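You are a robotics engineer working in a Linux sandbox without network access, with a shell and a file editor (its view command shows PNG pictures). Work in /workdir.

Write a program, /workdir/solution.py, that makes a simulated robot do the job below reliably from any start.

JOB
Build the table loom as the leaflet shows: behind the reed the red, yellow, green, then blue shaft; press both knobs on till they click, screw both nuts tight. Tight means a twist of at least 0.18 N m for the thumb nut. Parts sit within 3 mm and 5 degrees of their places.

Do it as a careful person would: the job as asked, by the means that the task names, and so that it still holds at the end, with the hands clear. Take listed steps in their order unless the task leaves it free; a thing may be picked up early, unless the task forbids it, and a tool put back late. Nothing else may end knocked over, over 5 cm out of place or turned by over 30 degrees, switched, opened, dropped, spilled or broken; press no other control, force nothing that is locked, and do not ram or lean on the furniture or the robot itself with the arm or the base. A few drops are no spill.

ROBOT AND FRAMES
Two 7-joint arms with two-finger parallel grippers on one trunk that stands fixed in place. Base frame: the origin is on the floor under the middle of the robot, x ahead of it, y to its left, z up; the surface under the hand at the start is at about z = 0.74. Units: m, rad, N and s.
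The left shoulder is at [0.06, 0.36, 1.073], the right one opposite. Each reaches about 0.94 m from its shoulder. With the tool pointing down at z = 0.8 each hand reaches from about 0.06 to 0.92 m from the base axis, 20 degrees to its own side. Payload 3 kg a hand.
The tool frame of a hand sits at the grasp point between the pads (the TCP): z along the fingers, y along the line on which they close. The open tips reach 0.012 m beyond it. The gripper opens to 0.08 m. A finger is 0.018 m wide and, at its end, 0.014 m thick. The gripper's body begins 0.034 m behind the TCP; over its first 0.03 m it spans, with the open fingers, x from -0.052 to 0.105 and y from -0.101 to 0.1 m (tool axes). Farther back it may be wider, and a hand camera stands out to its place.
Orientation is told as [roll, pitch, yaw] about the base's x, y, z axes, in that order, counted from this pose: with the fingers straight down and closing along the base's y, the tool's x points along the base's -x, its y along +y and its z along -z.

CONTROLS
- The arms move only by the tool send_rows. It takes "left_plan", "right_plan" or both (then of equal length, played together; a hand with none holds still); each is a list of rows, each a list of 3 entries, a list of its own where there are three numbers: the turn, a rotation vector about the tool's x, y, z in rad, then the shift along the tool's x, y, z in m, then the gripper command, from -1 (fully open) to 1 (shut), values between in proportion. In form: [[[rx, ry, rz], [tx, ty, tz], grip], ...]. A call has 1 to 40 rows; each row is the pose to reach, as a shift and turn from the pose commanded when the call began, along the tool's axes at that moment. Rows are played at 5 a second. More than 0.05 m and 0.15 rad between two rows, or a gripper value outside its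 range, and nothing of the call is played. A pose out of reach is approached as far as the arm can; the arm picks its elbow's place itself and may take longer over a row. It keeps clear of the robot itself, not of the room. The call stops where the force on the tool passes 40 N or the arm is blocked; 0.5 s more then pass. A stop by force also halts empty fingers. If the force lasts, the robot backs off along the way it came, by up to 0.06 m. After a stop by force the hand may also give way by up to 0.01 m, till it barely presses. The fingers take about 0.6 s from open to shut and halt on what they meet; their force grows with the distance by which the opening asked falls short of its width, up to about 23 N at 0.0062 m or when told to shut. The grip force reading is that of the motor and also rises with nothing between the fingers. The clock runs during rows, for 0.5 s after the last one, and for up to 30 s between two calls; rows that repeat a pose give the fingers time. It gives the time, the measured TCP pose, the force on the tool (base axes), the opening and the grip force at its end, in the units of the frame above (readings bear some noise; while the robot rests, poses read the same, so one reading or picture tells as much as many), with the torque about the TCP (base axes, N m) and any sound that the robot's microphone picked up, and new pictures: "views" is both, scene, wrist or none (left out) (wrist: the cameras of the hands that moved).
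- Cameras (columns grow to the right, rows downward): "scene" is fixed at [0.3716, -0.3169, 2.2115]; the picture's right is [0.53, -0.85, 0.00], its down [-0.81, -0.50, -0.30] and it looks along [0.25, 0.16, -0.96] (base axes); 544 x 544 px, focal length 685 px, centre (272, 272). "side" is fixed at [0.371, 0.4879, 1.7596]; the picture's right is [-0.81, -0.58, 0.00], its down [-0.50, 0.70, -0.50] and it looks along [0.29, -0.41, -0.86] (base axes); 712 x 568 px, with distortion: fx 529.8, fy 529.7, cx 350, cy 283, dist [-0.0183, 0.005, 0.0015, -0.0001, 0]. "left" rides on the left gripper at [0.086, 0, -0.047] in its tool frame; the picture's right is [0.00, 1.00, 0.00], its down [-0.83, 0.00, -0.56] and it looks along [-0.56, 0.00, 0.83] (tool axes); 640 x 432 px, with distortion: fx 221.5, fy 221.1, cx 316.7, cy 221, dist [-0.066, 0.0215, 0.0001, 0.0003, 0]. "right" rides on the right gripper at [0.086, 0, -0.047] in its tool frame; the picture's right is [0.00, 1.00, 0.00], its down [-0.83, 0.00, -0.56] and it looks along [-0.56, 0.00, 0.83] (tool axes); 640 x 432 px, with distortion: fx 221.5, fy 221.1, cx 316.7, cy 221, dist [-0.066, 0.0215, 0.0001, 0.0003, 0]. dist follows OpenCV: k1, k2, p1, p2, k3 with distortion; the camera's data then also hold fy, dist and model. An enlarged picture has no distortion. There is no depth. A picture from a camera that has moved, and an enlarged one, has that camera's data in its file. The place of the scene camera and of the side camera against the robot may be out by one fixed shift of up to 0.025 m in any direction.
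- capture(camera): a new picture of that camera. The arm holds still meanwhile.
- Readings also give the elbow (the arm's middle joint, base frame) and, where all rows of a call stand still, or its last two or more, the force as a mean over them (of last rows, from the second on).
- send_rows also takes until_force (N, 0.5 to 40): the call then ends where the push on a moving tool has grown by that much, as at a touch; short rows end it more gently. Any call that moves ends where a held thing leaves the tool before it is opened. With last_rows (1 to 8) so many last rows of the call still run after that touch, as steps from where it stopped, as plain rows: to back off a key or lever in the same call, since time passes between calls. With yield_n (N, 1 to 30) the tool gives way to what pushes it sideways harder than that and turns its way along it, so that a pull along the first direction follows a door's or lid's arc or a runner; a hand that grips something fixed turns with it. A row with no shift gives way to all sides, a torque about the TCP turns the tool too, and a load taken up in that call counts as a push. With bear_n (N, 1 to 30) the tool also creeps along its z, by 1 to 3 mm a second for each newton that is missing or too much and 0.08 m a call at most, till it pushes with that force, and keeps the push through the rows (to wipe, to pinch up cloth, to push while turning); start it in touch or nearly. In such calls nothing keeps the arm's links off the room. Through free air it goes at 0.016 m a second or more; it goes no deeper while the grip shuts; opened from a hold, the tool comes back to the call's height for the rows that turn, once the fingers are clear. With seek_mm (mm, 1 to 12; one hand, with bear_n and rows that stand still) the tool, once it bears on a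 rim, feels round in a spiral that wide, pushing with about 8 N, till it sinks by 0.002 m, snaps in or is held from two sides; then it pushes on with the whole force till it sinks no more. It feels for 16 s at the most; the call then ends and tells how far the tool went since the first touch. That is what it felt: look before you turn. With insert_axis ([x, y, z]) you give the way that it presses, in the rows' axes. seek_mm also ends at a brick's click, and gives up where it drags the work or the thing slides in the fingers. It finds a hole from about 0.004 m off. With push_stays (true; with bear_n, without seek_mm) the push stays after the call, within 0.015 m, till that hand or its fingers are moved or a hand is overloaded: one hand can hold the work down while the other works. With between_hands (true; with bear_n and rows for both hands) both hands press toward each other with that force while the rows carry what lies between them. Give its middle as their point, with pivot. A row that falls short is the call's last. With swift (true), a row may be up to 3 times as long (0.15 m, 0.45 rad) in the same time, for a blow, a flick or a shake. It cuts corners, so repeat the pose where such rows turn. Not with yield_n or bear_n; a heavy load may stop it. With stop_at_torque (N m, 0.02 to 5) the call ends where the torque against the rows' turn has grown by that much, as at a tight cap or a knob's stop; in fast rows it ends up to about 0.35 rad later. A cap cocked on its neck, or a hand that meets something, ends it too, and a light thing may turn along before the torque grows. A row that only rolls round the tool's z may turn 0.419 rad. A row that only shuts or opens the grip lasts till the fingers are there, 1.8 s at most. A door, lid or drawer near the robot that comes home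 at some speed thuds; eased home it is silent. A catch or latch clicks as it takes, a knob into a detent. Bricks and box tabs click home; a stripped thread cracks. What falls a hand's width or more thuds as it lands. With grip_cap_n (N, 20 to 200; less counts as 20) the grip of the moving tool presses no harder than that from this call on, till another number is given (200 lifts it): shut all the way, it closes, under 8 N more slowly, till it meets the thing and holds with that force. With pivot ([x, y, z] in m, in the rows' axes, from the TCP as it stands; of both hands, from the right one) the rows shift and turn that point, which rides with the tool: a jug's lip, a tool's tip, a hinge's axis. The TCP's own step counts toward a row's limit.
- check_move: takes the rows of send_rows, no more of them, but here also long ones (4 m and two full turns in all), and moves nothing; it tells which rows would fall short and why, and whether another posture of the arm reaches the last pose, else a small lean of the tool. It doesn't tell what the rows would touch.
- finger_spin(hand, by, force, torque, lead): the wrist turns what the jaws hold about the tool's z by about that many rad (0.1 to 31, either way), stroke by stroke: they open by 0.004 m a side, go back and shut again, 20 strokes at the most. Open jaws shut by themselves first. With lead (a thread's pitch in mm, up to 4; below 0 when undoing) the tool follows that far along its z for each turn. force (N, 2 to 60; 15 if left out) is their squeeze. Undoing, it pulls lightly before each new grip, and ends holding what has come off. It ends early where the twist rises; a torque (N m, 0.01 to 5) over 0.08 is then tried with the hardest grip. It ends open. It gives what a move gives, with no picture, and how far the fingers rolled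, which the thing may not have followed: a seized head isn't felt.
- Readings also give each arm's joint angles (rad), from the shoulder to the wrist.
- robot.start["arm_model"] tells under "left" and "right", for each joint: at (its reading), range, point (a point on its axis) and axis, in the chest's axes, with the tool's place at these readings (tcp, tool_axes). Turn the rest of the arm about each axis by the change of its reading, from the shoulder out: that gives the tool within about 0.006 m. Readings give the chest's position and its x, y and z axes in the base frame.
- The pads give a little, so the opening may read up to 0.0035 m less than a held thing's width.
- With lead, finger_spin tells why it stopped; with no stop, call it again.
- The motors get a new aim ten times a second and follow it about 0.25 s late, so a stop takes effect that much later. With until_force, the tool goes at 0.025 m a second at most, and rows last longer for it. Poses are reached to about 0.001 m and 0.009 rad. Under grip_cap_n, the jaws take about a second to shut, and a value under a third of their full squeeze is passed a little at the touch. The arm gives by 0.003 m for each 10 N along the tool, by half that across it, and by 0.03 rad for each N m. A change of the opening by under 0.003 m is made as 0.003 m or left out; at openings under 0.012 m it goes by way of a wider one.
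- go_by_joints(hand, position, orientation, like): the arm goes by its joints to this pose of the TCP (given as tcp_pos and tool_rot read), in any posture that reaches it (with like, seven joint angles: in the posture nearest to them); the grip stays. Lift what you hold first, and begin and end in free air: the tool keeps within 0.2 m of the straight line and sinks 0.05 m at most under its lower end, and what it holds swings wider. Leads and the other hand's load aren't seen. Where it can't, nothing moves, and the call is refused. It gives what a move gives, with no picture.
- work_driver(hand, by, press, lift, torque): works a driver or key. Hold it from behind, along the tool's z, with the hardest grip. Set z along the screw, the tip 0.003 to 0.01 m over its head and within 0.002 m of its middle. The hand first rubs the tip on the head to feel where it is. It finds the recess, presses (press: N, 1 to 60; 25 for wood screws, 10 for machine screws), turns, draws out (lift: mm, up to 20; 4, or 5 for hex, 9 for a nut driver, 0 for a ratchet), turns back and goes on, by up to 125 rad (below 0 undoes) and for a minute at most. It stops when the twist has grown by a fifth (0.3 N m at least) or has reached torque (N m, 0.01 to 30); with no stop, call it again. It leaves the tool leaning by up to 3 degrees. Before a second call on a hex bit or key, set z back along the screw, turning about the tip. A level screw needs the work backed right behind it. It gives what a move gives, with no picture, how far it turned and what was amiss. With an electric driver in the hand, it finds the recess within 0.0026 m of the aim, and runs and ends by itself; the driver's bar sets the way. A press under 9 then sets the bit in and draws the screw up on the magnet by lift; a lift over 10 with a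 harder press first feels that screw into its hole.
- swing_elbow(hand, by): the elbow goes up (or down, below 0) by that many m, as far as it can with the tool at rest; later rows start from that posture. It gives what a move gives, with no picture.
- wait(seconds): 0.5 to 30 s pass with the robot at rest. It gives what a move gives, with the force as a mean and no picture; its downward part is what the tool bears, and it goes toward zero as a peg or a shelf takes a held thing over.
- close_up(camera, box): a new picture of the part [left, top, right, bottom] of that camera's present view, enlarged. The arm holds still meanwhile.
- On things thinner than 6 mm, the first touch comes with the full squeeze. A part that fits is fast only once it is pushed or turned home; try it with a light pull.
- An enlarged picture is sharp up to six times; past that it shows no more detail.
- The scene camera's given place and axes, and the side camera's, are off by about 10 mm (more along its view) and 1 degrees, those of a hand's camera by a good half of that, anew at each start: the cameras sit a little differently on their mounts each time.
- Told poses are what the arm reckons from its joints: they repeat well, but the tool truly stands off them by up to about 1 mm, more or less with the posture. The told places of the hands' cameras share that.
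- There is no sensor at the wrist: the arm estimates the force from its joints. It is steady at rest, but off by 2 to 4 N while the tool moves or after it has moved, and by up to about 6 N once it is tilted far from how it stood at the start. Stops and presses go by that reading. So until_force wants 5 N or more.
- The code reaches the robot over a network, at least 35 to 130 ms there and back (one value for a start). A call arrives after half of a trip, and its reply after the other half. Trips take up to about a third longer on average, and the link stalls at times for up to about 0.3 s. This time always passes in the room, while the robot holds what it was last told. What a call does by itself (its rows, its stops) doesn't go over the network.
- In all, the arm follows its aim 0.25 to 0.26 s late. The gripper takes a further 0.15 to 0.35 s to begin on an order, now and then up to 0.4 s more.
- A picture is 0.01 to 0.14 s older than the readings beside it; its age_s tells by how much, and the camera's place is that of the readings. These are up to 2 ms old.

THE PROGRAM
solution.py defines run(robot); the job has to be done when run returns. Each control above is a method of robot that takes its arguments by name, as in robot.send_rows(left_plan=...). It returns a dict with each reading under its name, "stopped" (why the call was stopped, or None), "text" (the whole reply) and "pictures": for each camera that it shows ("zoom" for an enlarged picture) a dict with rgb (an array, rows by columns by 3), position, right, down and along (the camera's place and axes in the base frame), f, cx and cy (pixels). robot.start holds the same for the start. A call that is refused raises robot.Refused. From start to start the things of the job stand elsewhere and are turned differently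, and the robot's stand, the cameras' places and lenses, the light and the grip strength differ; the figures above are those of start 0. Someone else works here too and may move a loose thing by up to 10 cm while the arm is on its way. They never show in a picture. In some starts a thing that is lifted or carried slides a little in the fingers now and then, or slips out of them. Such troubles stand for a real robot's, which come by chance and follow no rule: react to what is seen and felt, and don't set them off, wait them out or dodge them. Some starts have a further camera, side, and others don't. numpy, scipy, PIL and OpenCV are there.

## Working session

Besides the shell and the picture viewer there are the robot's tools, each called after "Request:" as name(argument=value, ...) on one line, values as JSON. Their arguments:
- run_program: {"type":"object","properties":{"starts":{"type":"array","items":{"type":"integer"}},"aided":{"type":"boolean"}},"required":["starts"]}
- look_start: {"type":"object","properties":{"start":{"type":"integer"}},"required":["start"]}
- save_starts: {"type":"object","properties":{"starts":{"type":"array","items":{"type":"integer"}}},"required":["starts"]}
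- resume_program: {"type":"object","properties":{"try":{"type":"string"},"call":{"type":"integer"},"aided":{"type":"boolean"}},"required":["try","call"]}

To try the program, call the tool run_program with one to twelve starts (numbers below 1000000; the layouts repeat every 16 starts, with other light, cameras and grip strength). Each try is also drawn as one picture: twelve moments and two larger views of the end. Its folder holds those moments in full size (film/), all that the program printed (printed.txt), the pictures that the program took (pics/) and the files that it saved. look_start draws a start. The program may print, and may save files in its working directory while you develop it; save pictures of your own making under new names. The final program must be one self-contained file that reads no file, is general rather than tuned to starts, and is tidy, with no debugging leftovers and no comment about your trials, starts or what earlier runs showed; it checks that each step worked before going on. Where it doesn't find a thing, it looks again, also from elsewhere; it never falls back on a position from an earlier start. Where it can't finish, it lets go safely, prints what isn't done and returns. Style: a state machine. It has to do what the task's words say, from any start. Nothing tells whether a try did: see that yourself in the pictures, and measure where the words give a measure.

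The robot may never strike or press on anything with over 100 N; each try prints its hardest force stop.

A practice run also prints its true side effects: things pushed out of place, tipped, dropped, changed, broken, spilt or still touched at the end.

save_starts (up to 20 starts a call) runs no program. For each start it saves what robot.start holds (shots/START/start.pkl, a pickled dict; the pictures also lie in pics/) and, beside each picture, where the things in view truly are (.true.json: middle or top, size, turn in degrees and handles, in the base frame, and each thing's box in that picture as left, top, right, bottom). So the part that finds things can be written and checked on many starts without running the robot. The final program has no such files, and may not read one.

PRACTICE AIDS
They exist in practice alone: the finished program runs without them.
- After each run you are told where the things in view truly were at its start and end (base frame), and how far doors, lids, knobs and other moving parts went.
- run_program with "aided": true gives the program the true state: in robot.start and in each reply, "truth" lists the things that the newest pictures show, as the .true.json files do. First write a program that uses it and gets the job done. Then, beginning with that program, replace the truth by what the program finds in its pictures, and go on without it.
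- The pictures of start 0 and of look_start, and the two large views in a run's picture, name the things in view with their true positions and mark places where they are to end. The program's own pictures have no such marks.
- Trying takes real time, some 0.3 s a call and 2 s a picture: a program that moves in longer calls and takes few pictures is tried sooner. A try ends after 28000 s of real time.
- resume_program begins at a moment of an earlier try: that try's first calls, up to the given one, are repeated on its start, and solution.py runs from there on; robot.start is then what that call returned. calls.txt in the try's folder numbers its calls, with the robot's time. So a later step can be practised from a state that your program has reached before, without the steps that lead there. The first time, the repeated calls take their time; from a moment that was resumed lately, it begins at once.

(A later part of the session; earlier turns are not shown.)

```bash
cd /workdir; cat src/30_view.py src/35_find.py
```

```text
# ---------------------------------------------------------------- fitting solids to pictures

NARROWING = (0.0015, 0.0008, 0.0004, 0.0003)


class View:
    """An enlarged, undistorted picture with the pose of its camera."""

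    def __init__(self, picture, mount=None):
        self.rgb = np.asarray(picture["rgb"], np.float32)
        self.tone = cv2.GaussianBlur(np.sqrt(self.rgb + 8), (0, 0), 0.7)
        self.focal = float(picture["f"])
        self.centre = np.array([picture["cx"], picture["cy"]], float) - 0.5
        self.size = np.array(self.rgb.shape[1::-1])
        axes = np.array([picture["right"], picture["down"], picture["along"]], float).T
        self.told = shift(*picture["position"])
        self.told[:3, :3] = Rotation.from_matrix(axes).as_matrix()
        self.pose = self.told if mount is None else self.told @ mount
        self.own, self.load = [], []
        self.white = np.zeros(3)

    def pixel(self, seen):
        """Where points, given in the camera's frame, fall in the picture."""
        return seen[..., :2] / np.maximum(seen[..., 2:], 1e-3) * self.focal + self.centre

    def project(self, points):
        return self.pixel(apply(inverse(self.pose), points))

    def shows(self, pixels, margin=2):
        return np.all((pixels > margin) & (pixels < self.size - 1 - margin), -1)

    def sample(self, image, pixels):
        return cv2.remap(image, pixels.astype(np.float32), None, cv2.INTER_LINEAR, borderMode=cv2.BORDER_REPLICATE)

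    def hidden(self, points, others):
        """Which points are covered by the camera's own fingers, by what they hold or by other solids."""
        covered = np.zeros(len(points), bool)
        for shape, pose in list(others) + self.own + self.load:
            back = inverse(pose)
            covered |= shape.hides(apply(back, self.pose[:3, 3]), apply(back, points), 0.0007)
        return covered


class Sight:
    """The visible edges of one solid in one view, and the contrast across each of them."""

    def __init__(self, view, shape, pose, reach, others=()):
        self.view = view
        local = inverse(view.pose) @ pose
        eye = inverse(local)[:3, 3]
        points, tangents = shape.outline(eye)
        seen = apply(local, points)
        pixels = view.pixel(seen)
        run = view.pixel(apply(local, points + 0.001 * tangents)) - pixels
        scale = view.focal / np.maximum(seen[:, 2], 1e-3)
        good = (seen[:, 2] > 0.02) & view.shows(pixels, 4) & (np.linalg.norm(run, axis=1) > 0.0002 * scale)
        good[good] = ~shape.hides(eye, points[good])
        good[good] = ~view.hidden(apply(pose, points[good]), others)
        self.points, self.tangents, self.scale = points[good], tangents[good], scale[good]
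        run = unit(run[good])
        self.normals = run[:, ::-1] * [1, -1]
        self.start = np.sum(pixels[good] * self.normals, 1)
        self.count = int(good.sum())
        self.target, self.weight = self.start.copy(), np.zeros(self.count)
        if self.count:
            self.half = int(np.clip(reach * np.percentile(self.scale, 90), 3, 90)) + 2
            steps = np.arange(-self.half - 1, self.half + 2)
            line = pixels[good][:, None] + steps[:, None] * self.normals[:, None]
            tone = sum(view.sample(view.tone, line + k * run[:, None]) for k in (-1.5, 0, 1.5)) / 3
            self.slope = np.linalg.norm(tone[:, 2:] - tone[:, :-2], axis=2) * view.shows(line[:, 1:-1])
            rim = np.pad(self.slope, ((0, 0), (1, 1)), constant_values=np.inf)
            self.peaks = (self.slope >= rim[:, 2:]) & (self.slope > rim[:, :-2])
            self.strength = np.clip((self.slope - 0.15) / (self.slope + 0.5), 0, 1)

    def across(self, local):
        return np.sum(self.view.pixel(apply(local, self.points)) * self.normals, 1)

    def choose(self, local, width):
        """Takes for each edge point the clearest step in tone within about width of where it is expected."""
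        if not self.count:
            return
        expected = self.across(local) - self.start + self.half
        spread = np.maximum(width * self.scale, 1.0)[:, None]
        near = np.exp(-0.5 * ((np.arange(2 * self.half + 1) - expected[:, None]) / spread) ** 2)
        merit = self.strength * self.peaks * near
        rows, best = np.arange(self.count), np.clip(merit.argmax(1), 1, 2 * self.half - 1)
        before, top, after = (self.slope[rows, best + k] for k in (-1, 0, 1))
        fine = np.clip(0.5 * (before - after) / np.minimum(before - 2 * top + after, -1e-6), -0.5, 0.5)
        self.target = self.start + best + fine - self.half
        self.weight = self.strength[rows, best] * (merit[rows, best] > 0.02)

    def misses(self, local):
        """How far each edge point lies from its step, in units of the expected scatter."""
        return (self.across(local) - self.target) / np.hypot(0.4, 0.00015 * self.scale)

    def agreement(self, local):
        return (self.weight > 0.1) & (np.abs(self.misses(local)) < 2.5)


def agreed_share(sights, place, numbers):
    """The share of edge points that lie on a step in tone; the long edges and those at either end count alike."""
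    agreed, counts = np.zeros((2, 3))
    for k, sight in enumerate(sights):
        if sight.count:
            group = np.where(np.abs(sight.tangents[:, 0]) > 0.7, 0, np.where(sight.points[:, 0] > 0, 1, 2))
            agreed += np.bincount(group, sight.agreement(place(numbers, k)), 3)
            counts += np.bincount(group, minlength=3)
    return float(np.sum(agreed / (counts + 4)) / max(np.sum(counts / (counts + 4)), 1.5))


def solve(sights, place, spread, start=None, widths=NARROWING):
    """Robust least squares. place(numbers, k) is the solid's pose in the camera of sight k.

    spread tells how far each number is expected from zero. A width of None keeps the chosen steps.
    Returns the numbers and their standard errors.
    """
    spread = np.asarray(spread, float)
    free = np.flatnonzero(spread)
    numbers = np.zeros(len(spread)) if start is None else np.array(start, float)
    errors = spread.copy()
    used = [k for k, sight in enumerate(sights) if sight.count]
    if not used:
        return numbers, errors

    def misses(trial):
        return np.concatenate([sights[k].misses(place(trial, k)) for k in used])

    for width in widths:
        if width:
            for k in used:
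                sights[k].choose(place(numbers, k), width)
        weight = np.concatenate([sights[k].weight for k in used])
        limit = max(1.5, (width or 0.003) / 0.0004)
        now = misses(numbers)
        slopes = np.stack([(misses(numbers + 1e-6 * np.eye(len(spread))[j]) - now) / 1e-6 for j in free], 1)
        step = np.zeros(len(free))
        for _ in range(5):
            trust = 0.1 * weight / (1 + ((now + slopes @ step) / limit) ** 2) ** 2
            normal = (slopes.T * trust) @ slopes + np.diag(spread[free] ** -2.0)
            step = -np.linalg.solve(normal, (slopes.T * trust) @ now + numbers[free] / spread[free] ** 2)
        numbers[free] += step
        errors[free] = np.sqrt(np.diag(np.linalg.inv(normal)))
    return numbers, errors


def scan(sights, place, ranges):
    """Tries a grid of numbers (ranges: the values of each) and returns those under which the edges fit best."""
    grid = np.array(list(itertools.product(*ranges)), float)
    score = np.zeros(len(grid))
    for k, sight in enumerate(sights):
        if not sight.count:
            continue
        some = slice(None, None, 1 + sight.count // 350)
        zero = sight.across(place(np.zeros(len(ranges)), k))
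        slopes = np.stack([(sight.across(place(1e-5 * e, k)) - zero) / 1e-5 for e in np.eye(len(ranges))])
        blur = max(0.8, 0.0005 * np.median(sight.scale))
        merit = (sight.strength * sight.peaks)[some].astype(np.float32)
        merit = np.minimum(cv2.GaussianBlur(merit, (0, 1), blur) * blur * 2.5, 0.8)
        merit[:, [0, -1]] = 0
        index = (grid @ slopes[:, some] + (zero - sight.start)[some] + sight.half + 0.5).astype(np.int32)
        score += merit[np.arange(len(merit)), np.clip(index, 0, 2 * sight.half)].sum(1) * some.step
    return grid[score.argmax()]


def settle(views, shape, pose, spread, others=(), pivot=(0, 0, 0)):
    """Fits a solid that may have shifted and turned about pivot by as much as spread tells, axis by axis.

    Returns its pose and how well its edges agree.
    """
    there, back = pose @ shift(*pivot), inverse(shift(*pivot))
    seen_from = [inverse(view.pose) @ there for view in views]

    def place(numbers, k):
        return seen_from[k] @ twist(numbers) @ back

    extent = np.abs(shape.corners - pivot).max(0)
    spans = spread * np.r_[1, 1, 1, np.maximum(np.roll(extent, 1), np.roll(extent, 2))]
    steps = np.where((spans >= np.sort(spans)[-3]) & (spans > 0.0012), np.minimum(np.ceil(spans / 0.0007), 8), 0)
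    ranges = [np.arange(-count, count + 1) * most / max(count, 1) for count, most in zip(steps, spread)]
    numbers = scan([Sight(view, shape, pose, 1.8 * spans.max(), others) for view in views], place, ranges)
    sights = [Sight(view, shape, there @ twist(numbers) @ back, 0.004, others) for view in views]
    numbers, _ = solve(sights, place, spread, numbers, np.minimum(NARROWING, max(spread[:3])))
    return there @ twist(numbers) @ back, agreed_share(sights, place, numbers)


def standing(shape, play):
    """The spread of a solid that stands on the table within play of where it is expected."""
    lever = np.abs(shape.bounds[:, :2]).max()
    return np.array([play, play, 0.001, 0.002, 0.002, min(0.05, 0.7 * play / lever) * (lever > 0.02)])


def calibrate(views, shape, pose):
    """Finds how a hand's camera sits on its mount, from several views of one solid. Returns mount, pose, merit."""
    sights = []
    for view in views:
        local = inverse(view.told) @ pose

        def alone(numbers, _):
            return local @ twist(numbers)

        across, rise, yaws = np.arange(-18, 18.1, 1.2) * MM, np.arange(-12, 13, 3) * MM, np.arange(-3, 4) * 0.5 * DEG
        numbers = scan([Sight(view, shape, pose, 0.03)], alone, [across, across, rise, [0], [0], yaws])
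        for _ in range(2):
            sight = Sight(view, shape, pose @ twist(numbers), 0.005)
            numbers, _ = solve([sight], alone, [0.01] * 3 + [0.02] * 3, numbers, (0.003, 0.002, 0.001, 0.0005))
        sights.append(sight)

    def place(numbers, k):
        return inverse(views[k].told @ twist(numbers[:6])) @ pose @ twist(numbers[6:])

    spread = [0.006] * 3 + [0.01] * 3 + [0.01, 0.01, 0.0005, 0.0005, 0.0005, 0.02]
    numbers, _ = solve(sights, place, spread, widths=(None, None, None, 0.001, 0.0005, 0.0003))
    worst = min(sight.agreement(place(numbers, k)).mean() if sight.count else 0 for k, sight in enumerate(sights))
    return twist(numbers[:6]), pose @ twist(numbers[6:]), worst


# ---------------------------------------------------------------- finding the parts

TABLE_Z = 0.74
FARTHEST = 1.0
GRAIN = 0.002
# Colours as warmth, greenness and lightness against the table top, with their scatter.
PAINTS = {
    "table": ((0.0, 0.0, -0.05), (0.10, 0.05, 0.30)),
    "pine": ((0.68, 0.07, 0.43), (0.30, 0.10, 0.27)),
    "cherry": ((1.08, -0.01, 0.10), (0.25, 0.10, 0.27)),
    "walnut": ((0.88, -0.03, -0.16), (0.25, 0.10, 0.27)),
    "cream": ((0.37, 0.02, 0.60), (0.15, 0.08, 0.22)),
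    "black": ((0.26, -0.02, -0.30), (0.07, 0.05, 0.40)),
    "brass": ((1.05, 0.20, 0.15), (0.40, 0.11, 0.50)),
    "red": ((1.20, -0.40, -0.15), (0.35, 0.15, 0.35)),
    "yellow": ((1.25, 0.36, 0.30), (0.35, 0.12, 0.35)),
    "green": ((0.30, 0.40, -0.13), (0.25, 0.15, 0.35)),
    "blue": ((-0.55, -0.16, -0.10), (0.20, 0.10, 0.35)),
}


class Kind:
    """A sort of part: its solid, its colour, and the face (in mm) that it shows from above."""

    def __init__(self, shape, paint, face, rest=0, count=1, flips=False):
        self.shape, self.paint, self.count, self.flips = SHAPES[shape], paint, count, flips
        self.form = shape
        self.rest = TABLE_Z + rest * MM
        length, width, self.height = np.array(face) * MM
        self.round = length == width
        if self.round:
            angle = np.linspace(0, 2 * np.pi, 20, endpoint=False)
            self.normals = np.c_[np.cos(angle), np.sin(angle)]
            self.rim, self.weights = self.normals * length / 2, np.full(20, 1.5 / 20)
            self.inside, self.beyond = self.rim * 0.68, self.rim + self.normals * 0.009
        else:
            sides = [(x * length, s * width / 2) for s in (-1, 1) for x in np.linspace(-0.47, 0.47, 14)]
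            ends = [(s * length / 2, y * width) for s in (-1, 1) for y in (-0.25, 0, 0.25)]
            self.rim, self.normals = np.array(sides + ends), np.array([(0, 1)] * 28 + [(1, 0)] * 6)
            self.weights = np.array([1 / 28] * 28 + [0.5 / 6] * 6)
            aside = max(0.2 * width, width / 2 - 0.045)
            self.inside = np.array([(x * length, s * aside) for x in np.linspace(-0.46, 0.46, 12) for s in (-1, 1)])
            self.beyond = np.array([(s * (length / 2 + 0.008), 0) for s in (-1, 1)])
        self.margin = np.abs(self.rim).max() * 1.5 + 0.012


SHAFT_ORDER = ("red", "yellow", "green", "blue")
KINDS = {
    "base": Kind("base", "walnut", (270, 324, 26), flips=True),
    "side": Kind("side", "pine", (300, 16, 100), count=2),
    "post": Kind("post", "pine", (106, 22, 166), count=2, flips=True),
    "reed": Kind("reed", "pine", (170, 8, 135), rest=5),
    **{paint + " shaft": Kind("shaft", paint, (166, 6, 105), rest=5) for paint in SHAFT_ORDER},
    "cloth roller": Kind("roller", "blue", (140, 31, 0), rest=21, flips=True),
    "warp roller": Kind("roller", "cream", (140, 31, 0), rest=21, flips=True),
    "beam": Kind("beam", "cherry", (268, 16, 26), count=2),
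    "castle top": Kind("top", "cherry", (212, 44, 16)),
    "reed cap": Kind("cap", "cherry", (190, 22, 24)),
    "knob": Kind("knob", "black", (33, 33, 23), count=2),
    "nut": Kind("nut", "brass", (25.4, 25.4, 16), count=2),
}


def colours(rgb):
    log = np.log(rgb + 6)
    return np.stack([log[..., 0] - log[..., 2], log[..., 1] - (log[..., 0] + log[..., 2]) / 2, log.mean(-1)], -1)


def likeness(view, paint, rgb):
    middle, scatter = np.array(PAINTS[paint])
    return np.exp(-0.5 * np.sum(((colours(rgb) - view.white - middle) / scatter) ** 2, -1))


def plan_view(view, image, bounds, z, grain=GRAIN):
    """The picture laid on a level plane; rows run along x and columns along y. Also tells what is covered."""
    xs, ys = (np.arange(low, high, grain) for low, high in np.transpose(bounds))
    pixels = view.project(np.stack(np.meshgrid(xs, ys, [z], indexing="ij"), -1)[:, :, 0])
    return view.sample(image, np.clip(pixels, -9, 9999)), view.shows(pixels)


def bare(views, bounds, z, grain=GRAIN):
    """Where some picture looks through the level z onto the bare table."""
    maps = []
    for view in views:
        table = cv2.erode((likeness(view, "table", view.tone ** 2 - 8) > 0.3).astype(np.uint8), np.ones((5, 5)))
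        table, covered = plan_view(view, table, bounds, z, grain)
        maps.append((table > 0) & covered)
    return np.any(maps, 0)


def propose(view, kind, wide, room, most=4):
    """Upright poses at which the picture shows something like the kind's top face, within the room of a map."""
    tone, covered = plan_view(view, view.tone, wide, kind.rest + kind.height)
    paint = np.minimum(1.6 * likeness(view, kind.paint, tone ** 2 - 8), 1) * covered * room - 0.5 * ~room
    tone = cv2.GaussianBlur(tone, (0, 0), 0.6)
    slopes = np.stack(np.gradient(tone, axis=(0, 1)), -1) * covered[..., None, None]
    seeds = cv2.dilate((paint > 0.3).astype(np.uint8), np.ones((7, 7) if kind.round else (1, 1)))
    rim = int(kind.margin / GRAIN)
    seeds = np.argwhere(seeds[rim:-rim, rim:-rim]) + rim
    if not len(seeds):
        return []
    yaws = np.zeros(1) if kind.round else np.arange(0, np.pi, min(0.06, 0.003 / np.abs(kind.rim).max()))
    turns = np.array([[np.cos(yaws), np.sin(yaws)], [-np.sin(yaws), np.cos(yaws)]]).transpose(2, 0, 1)
    columns = paint.shape[1]

    def offsets(points):
        return np.rint(points @ turns / GRAIN).astype(int) @ [columns, 1]

    spots, paint = seeds @ [columns, 1], paint.ravel().astype(np.float32)
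    rough = sum(paint[spots[:, None] + column] for column in offsets(kind.inside[::3]).T).ravel()
    keep = np.argpartition(-rough, min(len(rough) - 1, 30000))[:30000]
    spot, yaw = spots[keep // len(yaws), None], keep % len(yaws)
    step = slopes.reshape(-1, 3, 2)[spot + offsets(kind.rim)[yaw]]
    step = np.linalg.norm(np.einsum("npcd,npd->npc", step, (kind.normals @ turns)[yaw]), axis=2)
    score = paint[spot + offsets(kind.inside)[yaw]].mean(1) - 0.5 * paint[spot + offsets(kind.beyond)[yaw]].clip(0).mean(1)
    score = score + step / (step + 0.5) @ kind.weights
    places = wide[0] + seeds[keep // len(yaws)] * GRAIN
    found = []
    while len(found) < most and score.max() > 0.6:
        best = score.argmax()
        found.append((score[best], upright(*places[best], kind.rest, yaws[yaw[best]])))
        score[np.linalg.norm(places - places[best], axis=1) < 0.012] = 0
    return found


def tinted(view, paint):
    """The view with no other steps in tone than those at the border of a paint."""
    mask = copy.copy(view)
    mask.tone = np.dstack([2 * np.minimum(5 * likeness(view, paint, view.tone ** 2 - 8), 1)] * 3).astype(np.float32)
    return mask


def spots(view, kind, pose, flat, others):
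    """The colours that a view shows at points on the level of a part's top face; covered ones are left out."""
    points = apply(pose, np.c_[flat, np.full(len(flat), kind.height)])
    pixels = view.project(points)
    seen = view.shows(pixels) & ~view.hidden(points, others)
    return view.sample(view.rgb, pixels[None])[0, seen]


def painted(view, kind, pose, others=()):
    """How much of a part's top face is in view at pose, and how well that has its colour and ends where it should."""
    inside = spots(view, kind, pose, kind.inside, others)
    if not len(inside):
        return 0.0, 0.0
    match = np.minimum(5 * likeness(view, kind.paint, inside), 1).mean()
    if kind.round:
        beyond = spots(view, kind, pose, kind.beyond, list(others) + [(kind.shape, pose)])
        contrast = np.linalg.norm(colours(beyond) - np.median(colours(inside), 0), axis=1)
        match *= (np.minimum(contrast / 0.25, 1) ** 2).mean() if len(beyond) else 0.5
    if kind.form == "roller":
        long_end = spots(view, kind, pose, [(0.132, y) for y in np.linspace(-0.008, 0.008, 17)], others)
        match *= np.clip(np.ptp(colours(long_end)[:, 2]) / 0.5, 0.6, 1) if len(long_end) else 0.8
    return len(inside) / len(kind.inside), match


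def locate(views, kind, pose, others=(), play=0.005):
    """Fits a part, by its coloured piece first if it has one. Returns its pose and a merit from 0 to 1."""
    shares = []
    if kind.form in MARKS:
        mark = MARKS[kind.form]
        pose, agreed = settle([tinted(view, kind.paint) for view in views], mark, pose, standing(mark, play), others)
        play, shares = min(play, 0.002), [agreed]
    pose, agreed = settle(views, kind.shape, pose, standing(kind.shape, play), others)
    return pose, np.mean(shares + [agreed]) * max(painted(view, kind, pose, others) for view in views)[1]


def weigh(views, kind, pose, others):
    """Fits a proposal in the two views that show it best. Returns its merit, from 0 to 1, and its pose."""
    def worth(view):
        sight_line = pose[:3, 3] - view.pose[:3, 3]
        return painted(view, kind, pose, others)[0] ** 2 * view.focal * -sight_line[2] / (sight_line @ sight_line)

    worths = np.array([worth(view) for view in views])
    chosen = [views[k] for k in np.argsort(-worths)[:2] if worths[k] > 0.4 * worths.max()]
    best = 0.0, pose
    for flip in (0, np.pi)[:1 + kind.flips]:
        fits = [locate([view], kind, pose @ turn(z=flip), others, 0.008) for view in chosen]
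        merits = [merit * min(1, 0.4 + painted(view, kind, at, others)[0]) for view, (at, merit) in zip(chosen, fits)]
        if merits and np.mean(merits) > best[0]:
            best = np.mean(merits), fits[int(np.argmax(merits))][0]
    return best


def footprint(shape, pose, origin, grain=GRAIN):
    """The outline of a solid from above, in the cells of a plan view."""
    return cv2.convexHull(np.rint((apply(pose, shape.corners)[:, 1::-1] - origin[::-1]) / grain).astype(np.int32))


def candidates(views, kind, bounds, others=()):
    """All likely poses of a kind with their merits, best first."""
    wide = np.array(bounds) + [[-kind.margin], [kind.margin]]
    levels = {"post": (0.05, 0.5, 0.95), "side": (0.1, 0.6)}.get(kind.form, (0.95,))
    room = np.ones(plan_view(views[0], views[0].tone, wide, 0)[1].shape, np.uint8)
    for level in levels:
        room[bare(views, wide, kind.rest + level * kind.height)] = 0
    for shape, pose in others:
        if shape is not STANDS.get(kind.form):
            cv2.fillConvexPoly(room, footprint(shape, pose, wide[0]), 0)
    proposals = sorted((p for view in views for p in propose(view, kind, wide, room > 0)), key=lambda p: -p[0])
    tried = []
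    for score, pose in proposals:
        if len(tried) < 3 + 2 * kind.count and all(apart(pose, known)[0] > 0.008 for known in tried):
            tried.append(pose)
    return sorted((weigh(views, kind, pose, others) for pose in tried), key=lambda c: -c[0])


def rough_place(views, kind, bounds):
    """Where the views on the whole put a large part, however their cameras sit; None if they show none."""
    wide = np.array(bounds) + [[-kind.margin], [kind.margin]]
    room = np.ones(plan_view(views[0], views[0].tone, wide, 0)[1].shape, bool)
    found = sorted((p for view in views for p in propose(view, kind, wide, room, 1)), key=lambda p: -p[0])
    if not found:
        return None
    best = found[0][1]
    alike = np.array([(*pose[:2, 3], wrap(yaw_of(pose) - yaw_of(best), np.pi)) for _, pose in found])
    x, y, yaw = alike[np.all(np.abs(alike - alike[0]) < (0.03, 0.03, 0.06), 1)].mean(0)
    return upright(x, y, kind.rest, yaw_of(best) + yaw)


def table_white(view):
    """The colour of the table top, which is the bluest large thing under the camera."""
    below = view.pose[:2, 3]
    rgb, covered = plan_view(view, view.rgb, [below + (0.03, -0.45), below + (0.45, 0.45)], TABLE_Z, 0.01)
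    found = colours(rgb[covered])
    return np.median(found[found[:, 0] < np.percentile(found[:, 0], 40)], 0)


def table_bounds(views):
    """The near and far corner of the table top, as far as the hands can work on it."""
    area, grain = np.array([(0.2, -1.3), (FARTHEST, 1.3)]), 0.004
    top = cv2.morphologyEx(bare(views, area, TABLE_Z, grain).astype(np.uint8), cv2.MORPH_OPEN, np.ones((3, 3)))
    _, labels, sizes, _ = cv2.connectedComponentsWithStats(cv2.dilate(top, np.ones((9, 9))))
    top = (top > 0) & (labels == 1 + sizes[1:, cv2.CC_STAT_AREA].argmax())
    front = int(np.median(top.argmax(0)[top.any(0)]))
    strip = np.flatnonzero(top[front:front + 25].mean(0) > 0.4)
    return area[0] + grain * np.array([(front, strip[0]), (np.flatnonzero(top.any(1))[-1], strip[-1])])
```

```bash
cd /workdir; cat tools/off.py tools/build.py dev/wrap.py; ls runs | tail -12; ls runs/035_start1000 | head -30; cat runs/035_start100*/log_end.txt
```

```text
"""from off import *: the program's names plus wrap helpers, offline"""
import sys;sys.path.insert(0,'/workdir/tools')
from dv import source,montage,survey,truth,SETS
CONF=dict(blob=None,stop=None,state=None)
exec(source()+open('/workdir/dev/wrap.py').read())
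import glob
def ck(run,n): return loads(open(glob.glob(f'/workdir/runs/{run}*/ck_{n:03d}_*')[0],'rb').read(),None)[0]
"""build.py [final] | [dev] [resume=RUNDIR:N] [stop=STATE[:count]] [x=dev/file.py] [state=NAME] [pics]"""
import sys,glob,base64,pickle,os
os.chdir('/workdir')
src=''.join(open(f).read() for f in sorted(glob.glob('src/*.py')))
args=dict((a.split('=',1)+[''])[:2] for a in sys.argv[1:])
if 'final' in args:
    import re;src=re.sub(r'(?m)^ *note\(.*\n','',src)
    open('solution.py','w').write(src.rstrip()+'\n');sys.exit()
conf=dict(stop=args.get('stop'),state=args.get('state'),quiet='loud' not in args,blob=None)
if 'resume' in args:
    d,n=args['resume'].split(':');d=glob.glob(f'runs/{d}*')[0]
    f=glob.glob(f'{d}/ck_{int(n):03d}_*.pkl')[0];conf['blob']=base64.b64encode(open(f,'rb').read()).decode()
    print('resume',os.path.basename(d),os.path.basename(f))
src+='\n\nCONF=%r\n'%conf+open('dev/wrap.py').read()
if 'x' in args: src+='\n'+open(args['x']).read()
open('solution.py','w').write(src)
import pickle,base64,io,sys,time,traceback,types
from PIL import Image
np.set_printoptions(precision=1,suppress=True,linewidth=200)
class Proxy:
    def __init__(s,robot): s.r=robot;s.calls=0;s.start=robot.start;s.Refused=robot.Refused;s.t=0;s.last=None
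    def __getattr__(s,n):
        f=getattr(s.r,n)
        def g(**k):
            s.calls+=1;r=f(**k);s.t=r.get('t',s.t);s.last=r
            if n!='check_move':
                odd=[l for l in r['text'].split(chr(10)) if l and not l.startswith(('t:','left','right','chest','zoom','stopped'))]
                odd=[l for l in odd if not l.startswith(('fingers rolled','strokes','stops so far'))]
                if r.get('stopped') and 'as much as was asked' not in r['stopped']: odd.append(r['stopped'])
                if odd and n!='close_up': print('   TEXT',n,odd)
            return r
        return g
class Pk(pickle.Pickler):
    def persistent_id(s,o):
        if isinstance(o,Proxy): return 'robot'
        if isinstance(o,type) and o.__name__ in globals() and globals()[o.__name__] is o and o.__module__==Builder.__module__: return 'c:'+o.__name__
        if isinstance(o,Kind): return 'k:'+[n for n in KINDS if KINDS[n] is o][0]
        if isinstance(o,Shape):
            for d in ('SHAPES','STANDS'):
                for n,v in globals()[d].items():
                    if v is o: return 's:%s:%s'%(d,n)
class Un(pickle.Unpickler):
    def persistent_load(s,p):
        if p=='robot': return s.robot
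        p=p.split(':')
        return globals()[p[1]] if p[0]=='c' else KINDS[p[1]] if p[0]=='k' else globals()[p[1]][p[2]]
def dumps(o):
    import zlib;b=io.BytesIO();Pk(b).dump(o);return zlib.compress(b.getvalue())
def loads(b,robot):
    import zlib;u=Un(io.BytesIO(zlib.decompress(b)));u.robot=robot;return u.load()
def six(p): return untwist(p)*1e3
def overlay(views,solids,name):
    tiles=[]
    for v in views:
        img=np.ascontiguousarray(v.rgb.astype(np.uint8))
        for k,(shape,pose) in enumerate(solids):
            if v.load and v.load[0][0] is shape and apart(v.load[0][1],pose)[0]<.005: v=copy.copy(v);v.load=[]
            S=Sight(v,shape,pose,0.002,solids[:k]+solids[k+1:]);L=inverse(v.pose)@pose
            if not S.count: continue
            S.choose(L,0.0003)
            for p,o in zip(v.pixel(apply(L,S.points)),S.agreement(L)): cv2.circle(img,tuple(int(round(a*16)) for a in p),10,(0,255,0) if o else (255,0,0),-1,shift=4)
        tiles.append(cv2.resize(img,(640,432)) if img.shape[:2]!=(432,640) else img)
    while len(tiles)>3 and len(tiles)%3: tiles.append(tiles[0]*0)
    Image.fromarray(np.vstack([np.hstack(tiles[k:k+3]) for k in range(0,len(tiles),3)])).save('ov_%s.jpg'%name,quality=90)
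def note(tag,*a):
    a=list(a);out=[]
    if len(a)>=2 and isinstance(a[-2],list) and a[-2] and isinstance(a[-2][0],View):
        overlay(a[-2],a[-1],'%03d_%s'%(P.calls,tag));a=a[:-2]
    for x in a:
        if isinstance(x,np.ndarray) and x.shape==(4,4): x=six(x)
        out.append('%.2f'%x if isinstance(x,float) else str(x))
    print('  ',tag,*out)
class Stop(BaseException): pass
_print=print
def print(*a,**k):
    with open('log.txt','a') as f: _print(*a,file=f)
    if not CONF.get('quiet') or not str(a[0]).startswith(('  ','[')): _print(*a)
def run(robot):
    global P
    P=Proxy(robot);T0=time.time();n=0;state='survey'
    if CONF['blob']:
        b,state,n,P.calls=loads(base64.b64decode(CONF['blob']),P);state=CONF['state'] or state
        fresh={s.name:s for step in leaflet() for s in step}
        for step in b.steps:
            for s in step:
                for k,v in fresh[s.name].__dict__.items():
                    if k!='part' and (k in('pose','depth','drop') or not hasattr(s,k)): setattr(s,k,v)
    else: b=Builder(P)
    seen={};count=[n];stop=(CONF['stop'] or '').split(':')
    def hook(name):
        f=getattr(Builder,name)
        def g(self):
            seen[name]=seen.get(name,0)+1;count[0]+=1
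            open('ck_%03d_%s_call%d.pkl'%(count[0],name,P.calls),'wb').write(dumps((self,name,count[0]-1,P.calls)))
            if name==stop[0] and seen[name]>=int((stop+['1'])[1]): print('STOP at',count[0],name,'call',P.calls);raise Stop
            m=self.move
            print('[%d] %s c%d t%.0f'%(count[0],name,P.calls,P.t),(m.seat.name if m.seat else 'park '+m.part.name)+' '+m.arm.name[0] if m and name=='sight' else '')
            return f(self)
        setattr(Builder,name,g)
    for name in 'survey search choose sight take draw carry park aim insert screw brace align press release check inspect recover give_up'.split():
        if not hasattr(Builder,name): setattr(Builder,name,lambda s:'done')
        hook(name)
    try: b.run(state)
    except Stop: pass
    open('log_end.txt','w').write('real %.0f cpu %.0f'%(time.time()-T0,time.process_time()))
027_start1
028_start1
029_start1
030_start1
031_start1
032_start1
033_start1
034_start1
035_start1000
035_start1001
035_start1002
035_start1003
calls.txt
ck_001_survey_call0.pkl
ck_002_choose_call46.pkl
ck_003_sight_call46.pkl
ck_004_take_call51.pkl
ck_005_draw_call54.pkl
ck_006_search_call57.pkl
ck_007_choose_call63.pkl
ck_008_sight_call63.pkl
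ck_009_take_call67.pkl
ck_010_draw_call70.pkl
ck_011_search_call75.pkl
ck_012_choose_call81.pkl
ck_013_sight_call81.pkl
ck_014_take_call85.pkl
ck_015_carry_call88.pkl
ck_016_aim_call90.pkl
ck_017_insert_call100.pkl
ck_018_release_call105.pkl
ck_019_check_call107.pkl
ck_020_choose_call110.pkl
ck_021_sight_call110.pkl
ck_022_take_call114.pkl
ck_023_carry_call117.pkl
ck_024_aim_call119.pkl
ck_025_insert_call129.pkl
ck_026_aim_call133.pkl
ck_027_insert_call143.pkl
ck_028_insert_call152.pkl
ck_029_insert_call156.pkl
real 1685 cpu 153real 808 cpu 126real 3249 cpu 1320real 1285 cpu 460
```

```bash
cd /workdir; head -c 9000 runs/035_start1000/log.txt
```

```text
[1] survey c0 t0 
   stock []
[2] choose c46 t82 
[3] sight c46 t82 park base l
   sight 0.92 [ 0.4  0.   0.1  0.2  0.3 -0.2]
[4] take c51 t119 
   take 36.60 [-1.  -0.2 -0.3  2.9 -4.6  0.2]
[5] draw c54 t125 
   draw 38.20 None [ 4.6 -0.6 -0.1]
[6] search c57 t135 
   found base 0.93 [-0.2 14.2 -2.4  5.3 -2.4 76.9]
[7] choose c63 t149 
[8] sight c63 t149 park base l
   sight 0.92 [ 0.1  0.5  0.2  4.6 -0.5  0.8]
[9] take c67 t154 
   take 36.60 [ 0.4  0.3 -0.9  0.1 -0.6  2.9]
[10] draw c70 t161 
   draw 37.70 None [ 1.5 -0.9 -7.8]
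[11] search c75 t167 
   found base 0.93 [-0.2  6.6 -2.4  4.1  0.6 51.5]
[12] choose c81 t182 
[13] sight c81 t182 right side l
   sight 0.74 [ 0.7 -0.1  0.4  0.4 -0.7 -1.4]
[14] take c85 t188 
   take 16.10 [-0.3 -0.1 -0.5 -2.3 -4.5 -0.1]
[15] carry c88 t194 
   carry 16.10
[16] aim c90 t201 
   held 1.00 [ 0.   0.3 -0.2 -0.2 -1.6 -0. ]
   held 0.98 [-0.2  0.  -0.  -0.   0.3  0.9]
   base 0.92 [-0.4  0.1  0.3  5.1  0.2  0.3]
   aim
   goal [0. 0. 0. 0. 0. 0.]
[17] insert c100 t208 
   over [ 0.5  0.4 18.5  2.9 -0.2 -1.7]
   held 1.00 [ 0.  -0.  -0.2  0.1  0.2  0.3]
   sink False [ 0.6 -0.1 10.2  3.  -2.  -1.5] [ 9.9 10.5] [ 0.6 -0.1 -3.2]
   held 0.98 [-0.2  0.1  0.1  0.2 -0.  -0.2]
   sink False [-0.1  0.1 -0.4 -0.8 -2.   0.3] [-0.7 -0.1] [ 1.  -2.2 -1.1]
[18] release c105 t212 
[19] check c107 t215 
   examine right side 0.99 [ 0.7 -0.2 -0.3  0.1 -3.4 -0.1]
[20] choose c110 t215 
[21] sight c110 t215 left side l
   sight 0.82 [ 1.3 -0.3 -0.1  0.3 -0.5  0.4]
[22] take c114 t220 
   take 16.10 [-0.2 -0.7 -0.3  1.   5.6 -4.6]
[23] carry c117 t227 
   carry 16.10
[24] aim c119 t233 
   held 0.92 [-0.2  0.2  0.2 -0.  -1.9  0.4]
   held 0.94 [-0.2 -0.1 -0.2 -0.2 -0.6  1. ]
   base 0.91 [ 0.   0.7 -0.4 -0.7 -0.7  0.6]
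   aim
   goal [0. 0. 0. 0. 0. 0.]
[25] insert c129 t241 
   over [ 0.1  0.3 19.1 -0.3  0.4  0.1]
   held 0.86 [ 0.3  0.2 -0.3  0.   2.1 -0.2]
   sink True [ 0.6 -0.1 14.5 -0.3  2.4 -0.1] [14.9 14.2] [ 0.7  0.2 -4.6]
[26] aim c133 t244 
   held 0.89 [-0.6  0.1 -0.2  0.   1.2  0.2]
   held 0.88 [ 0.3 -0.1  0.1 -0.  -0.3  0.9]
   base 0.90 [ 0.   0.5 -0.   0.5  0.6 -1.3]
   aim
   goal [0. 0. 0. 0. 0. 0.]
[27] insert c143 t252 
   over [ 0.2  0.5 18.4 -0.9 -2.2  2.3]
   held 0.85 [ 0.1 -0.1 -0.1  0.1 -1.6  0.5]
   sink False [  0.5  -0.2  11.5  -0.8 -13.8   1.8] [ 9.5 13.6] [-3.  -1.3  1.5]
[28] insert c152 t261 
   over [ 1.1 -0.4 19.7 -0.9 -3.8 -6.2]
   held 0.98 [ 0.8  0.1  0.5  0.1 -8.8 -1.2]
   sink True [  2.1  -0.4  14.4  -0.8 -12.6  -5.3] [12.5 16.3] [ 2.3 -0.6 -3.1]
[29] insert c156 t264 
   over [-1.6  0.1 19.2  3.3  0.4  2.3]
   held 0.90 [-2.4 -0.   0.2  0.2 27.8 -0.4]
   sink False [-4.7 -0.1 10.   2.5 36.2 -0.2] [15.4  4.5] [ 2.4  0.5 -0.6]
[30] insert c160 t268 
   over [ 0.1  0.5 18.6 -3.5  3.2  0.7]
   held 0.94 [-0.  -0.1 -0.1  0.  -2.1  0.4]
   sink False [ 0.2  0.2  9.5 -7.4  1.1 -1.6] [9.7 9.4] [ 0.4 -0.9 -4.1]
   held 0.98 [ 0.4  0.3  0.3 -0.2 -1.  -1.8]
   sink False [ 0.4  0.3  0.1 -7.6 -2.9 -1.3] [-0.4  0.5] [ 0.  -1.8 -1.8]
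[31] release c165 t272 
[32] check c167 t275 
   examine left side 0.99 [ 0.3 -0.  -0.5 -0.4 -3.1 -1.5]
[33] choose c170 t275 
[34] sight c170 t275 warp roller r
   sight 0.70 [ 1.2  0.9  0.6 -0.   0.6 -1. ]
[35] take c175 t286 
   take 30.10 [-0.1  0.2  0.   1.6 -5.4 -3.5]
[36] carry c178 t293 
   carry 30.10
[37] aim c180 t298 
   held 0.94 [-0.1  0.4 -0.7  0.1 -0.5 -1.4]
   held 0.93 [ 0.1  0.2  0.1  0.1  1.5 -0.9]
   base 0.85 [ 0.9 -1.7  3.1 -5.9  1.2 -1. ]
   host 0.79 [ 0.1  0.2  0.   4.8 -1.1 -0.1]
   host 0.85 [ 0.   0.2 -0.1  0.6 -0.1 -1.6]
   aim
   goal [0.1 0.  0.  0.  0.1 0.3]
[38] insert c190 t306 
   over [-0.2 -0.6 38.1  1.2  2.3 -4.7]
   held 0.98 [-0.   0.1 -0.2  0.  -4.3  0.5]
   sink True [-0.4  0.3 36.3  5.2 -4.3 -5.8] [35.8 36.9] [0.1 0.2 0.1]
[39] aim c198 t313 
   held 0.87 [ 0.7 -0.  -2.3 -0.   1.9  1.2]
   held 0.86 [-0.1 -0.3 -0.1 -0.2  0.4 -0.2]
   base 0.92 [-0.1  0.1 -0.1 -0.  -0.9  0. ]
   host 0.85 [ 0.   0.3 -0.1  4.6 -1.3  0.2]
   host 0.90 [ 0.1  0.2 -0.1  2.2 -0.3 -0.6]
   aim
   goal [ 0.1 -0.   0.  -0.   0.1  0.7]
[40] insert c208 t320 
   over [-0.2  0.3 38.7  4.1 -4.9  2.4]
   held 0.88 [ 0.2  0.  -0.   0.   1.2 -0.4]
   sink True [-0.3  2.4 35.4  8.1 -0.4  3.4] [35.3 35.4] [ 1.7  0.4 -0.5]
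[41] insert c212 t324 
   over [ 1.  -0.5 39.5 -0.9  1.6  3.1]
   held 0.84 [-0.   0.2 -0.1  0.1 -0.4  0.3]
   sink True [ 1.1  0.4 36.6 -0.9 -0.8  3.7] [36.5 36.7] [ 1.3  0.2 -0.3]
[42] insert c218 t329 
   over [-1.  -0.2 38.6 -0.9  1.2  3.4]
   held 0.89 [ 0.   0.1 -0.   0.  -1.8  0.4]
   sink True [-1.2 -0.1 36.6 -0.8 -0.6  3.7] [36.5 36.7] [ 0.6 -0.2 -0.3]
[43] insert c222 t332 
   over [-0.   0.3 39.7 -0.8 -0.6  3.7]
   held 0.88 [ 0.  -0.   0.  -0.   0.2  0.4]
   sink True [-1.2  1.2 36.2 -0.8 -0.4  4.1] [36.1 36.2] [ 0.8 -0.5 -0.2]
[44] aim c229 t338 
   held 0.86 [-0.1 -0.1  0.2 -0.1 -0.2 -0.1]
   held 0.88 [0.1 0.2 0.3 0.1 1.1 0.1]
   base 0.90 [ 0.1 -0.2 -0.  -0.   1.  -0.3]
   host 0.84 [ 0.1  0.2  0.   4.9 -1.1  0. ]
   host 0.90 [ 0.   0.1 -0.1  1.2 -0.2 -0.4]
   aim
   goal [ 0.2  0.   0.  -0.   0.   0. ]
[45] insert c239 t345 
   over [ 0.1 -0.5 38.9  1.2  1.6 -6.1]
   held 0.86 [ 0.  -0.  -0.2 -0.  -5.   0.5]
   sink True [-0.6  0.4 36.6  1.2 -3.3 -5.6] [36.1 37. ] [0.5 0.9 0.4]
[46] insert c243 t349 
   over [ 0.8  0.5 39.   1.2 -3.3 -5.6]
   held 0.89 [ 0.3 -0.1  0.1 -0.  -5.  -1.6]
   sink True [  0.4   1.7  35.6   3.1  -8.1 -11.4] [34.6 36.8] [ 0.5  0.3 -0.3]
[47] insert c249 t354 
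   over [ 1.3 -0.6 39.3 -2.9  0.4 -3.7]
   held 0.89 [ 0.2  0.1  0.1  0.  -2.5  0.4]
   sink True [ 1.   0.1 36.7 -2.8 -2.1 -3.3] [36.4 37. ] [ 0.5 -0.1  0.4]
[48] insert c253 t357 
   over [-1.1  0.4 39.1 -2.8 -2.1 -3.3]
   held 0.83 [ 0.  -0.1 -0.2 -0.  -6.2 -2.4]
   sink True [-1.2  1.1 36.  -2.9 -4.2 -5.4] [35.5 36.6] [-0.1  0.1  0.5]
[49] aim c257 t361 
   held 0.81 [-0.1 -0.1  0.3 -0.1  0.7  1.5]
   held 0.83 [-0.2  0.   0.1  0.  -0.9  0.1]
   base 0.90 [-0.2 -0.1 -0.  -0.1 -0.2  0.5]
   host 0.87 [-0.1  0.3 -0.   2.5 -0.9  0.2]
   host 0.88 [ 0.   0.2 -0.1  0.5 -0.1 -1.2]
   aim
   goal [-0.  -0.1  0.  -0.   0.2  1.1]
[50] insert c267 t368 
   over [-1.  -0.5 38.8 -0.9  3.5 -0.7]
   held 0.86 [-0.1  0.1 -0.1  0.  -2.2  0.3]
   sink True [-1.7 -0.2 36.9 -0.8 -0.7 -0. ] [36.8 36.9] [-0.1 -0.1 -0.1]
[51] insert c271 t372 
   over [ 2.4 -0.4 39.1 -0.8  1.3 -0.4]
   held 0.88 [ 0.   0.2  0.   0.1 -3.6 -0.5]
   sink True [ 2.5  0.5 36.7 -0.8 -2.2 -0.9] [36.4 37. ] [0.1 0.  0.6]
[52] insert c278 t378 
   over [-2.9  0.1 39.5 -0.8 -2.2 -0.9]
   held 0.85 [-0.1 -0.5  0.  -0.2  0.5  0.7]
   sink True [-3.   0.9 36.7 -1.  -1.8 -0.2] [36.4 36.9] [ 0.6 -0.1 -0.1]
[53] insert c283 t382 
   over [ 2.3  1.  39.2 -1.  -1.8 -0.2]
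   held 0.88 [-0.1 -0.   0.3 -0.  -3.8 -1.2]
   sink True [ 2.   1.3 36.6 -1.  -2.8 -3. ] [36.2 37. ] [ 1.   0.1 -0.7]
[54] aim c287 t385 
   held 0.87 [ 0.   0.2 -0.2  0.1 -1.8 -0.7]
   held 0.86 [ 0.1  0.3 -0.   0.1  0.6  0.8]
   base 0.89 [ 0.3  0.1 -0.1  0.4 -0.5 -0.1]
   host 0.89 [-0.   0.3 -0.2  3.6 -1.7  1.1]
   host 0.88 [ 0.1  0.2 -0.1  2.7 -0.2 -0. ]
   aim
   goal [ 0.  -0.1 -0.   0.   0.2  1. ]
[55] insert c297 t393 
   over [ 3.3 -0.6 38.7  0.8 -3.2 -1.8]
   held 0.88 [-0.   0.   0.1  0.   0.8  1.4]
   sink True [ 2.1 -0.  36.9  0.8 -2.8 -2.4] [36.6 37.3] [-0.6  0.3  0.4]
[56] insert c305 t401 
   over [-2.6  0.9 38.7 -1.2 -4.4 -0. ]
   held 0.88 [-0.1 -0.2  0.1 -0.1 -2.3 -0.3]
   sink True [-2.2  2.2 36.   0.7 -5.6 -5.6] [35.3 36.8] [ 2.2 -0.9 -0.5]
[57] insert c310 t405 
   over [-2.3 -0.7 39.9  3.6  6.1 -2.8]
   held 0.84 [ 0.3  0.1  0.3  0.  -4.7  0.7]
   sink True [-2.3 -0.4 37.1  3.7  1.5 -2.1] [37.3 36.9] [ 0.2  0.  -0.7]
[58] insert c314 t409 
   over [-0.5  1.5 38.9 -4.3 -1.3 -0.2]
   held 0.88 [-0.   0.1 -0.   0.  -3.1 -0.2]
   sink True [ 0.4  2.9 35.5 -5.3 -3.8 -2.5] [35. 36.] [ 0.3  0.2 -1.1]
[59] aim c318 t412 
   held 0.86 [-0.1 -0.3 -0.2 -0.1 -1.5  1.1]
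   held 0.87 [-0.1  0.2  0.1  0.1  0.4 -0.4]
   base 0.92 [ 0.1 -0.  -0.1  1.1  0.1 -0.4]
   host 0.94 [-0.1  0.3 -0.1  3.9 -1.2  0.7]
   host 0.91 [ 0.   0.1 -0.1  1.2 -0.2 -0.6]
   aim
   goal [ 0.1 -0.1 -0.  -0.   0.2  0.9]
[60] insert c328 t420 
   over [ 0.3 -1.4 38.9 -0.4 -2.7 -0.9]
   held 0.86 [-0.  -0.1 -0.  -0.1  0.1 -0.6]
   sink True [-0.6 -1.3 37.1 -0.5 -2.6 -1.5] [36.8 37.4] [-0.1 -1.2 -0.3]
[61] insert c332 t423 
   over [ 1.1  2.  38.8  8.5  0.5 -1.5]
   held 0.87 [ 0.1 -0.1 -0.1 -0.  -4.8  0.1]
   sink True [ 0.3  3.4 35.2  8.5 -4.2 -1.4] [34.7 35.8] [ 0.1 -1.3 -0.7]
[62] insert c336 t427 
   over [ 2.  -1.6 38.5  8.5 -4.2 -1.4]
   held 0.87 [ 0.2  0.2  0.2  0.1  0.9 -0. ]
   sink True [ 1.7 -1.8 37.2  8.5 -1.4 -1.8] [37.  37.4] [ 0.5 -1.   0. ]
[63] insert c344 t433 
   over [-0.8  1.9 39.4 -4.5 -0.4 -1.4]
   held 0.87 [ 0.2  0.1 -0.1  0.  -6.7 -0.2]
   sink True [-0.8  3.5 34.6 -0.5 -6.9 -5.9] [33.7 35.6] [ 0.5 -0.7 -0.5]
[64] aim c349 t438 
   held 0.88 [ 0.   0.   0.2  0.  -0.7 -0.6]
   held 0.88 [ 0.1 -0.2 -0.
```

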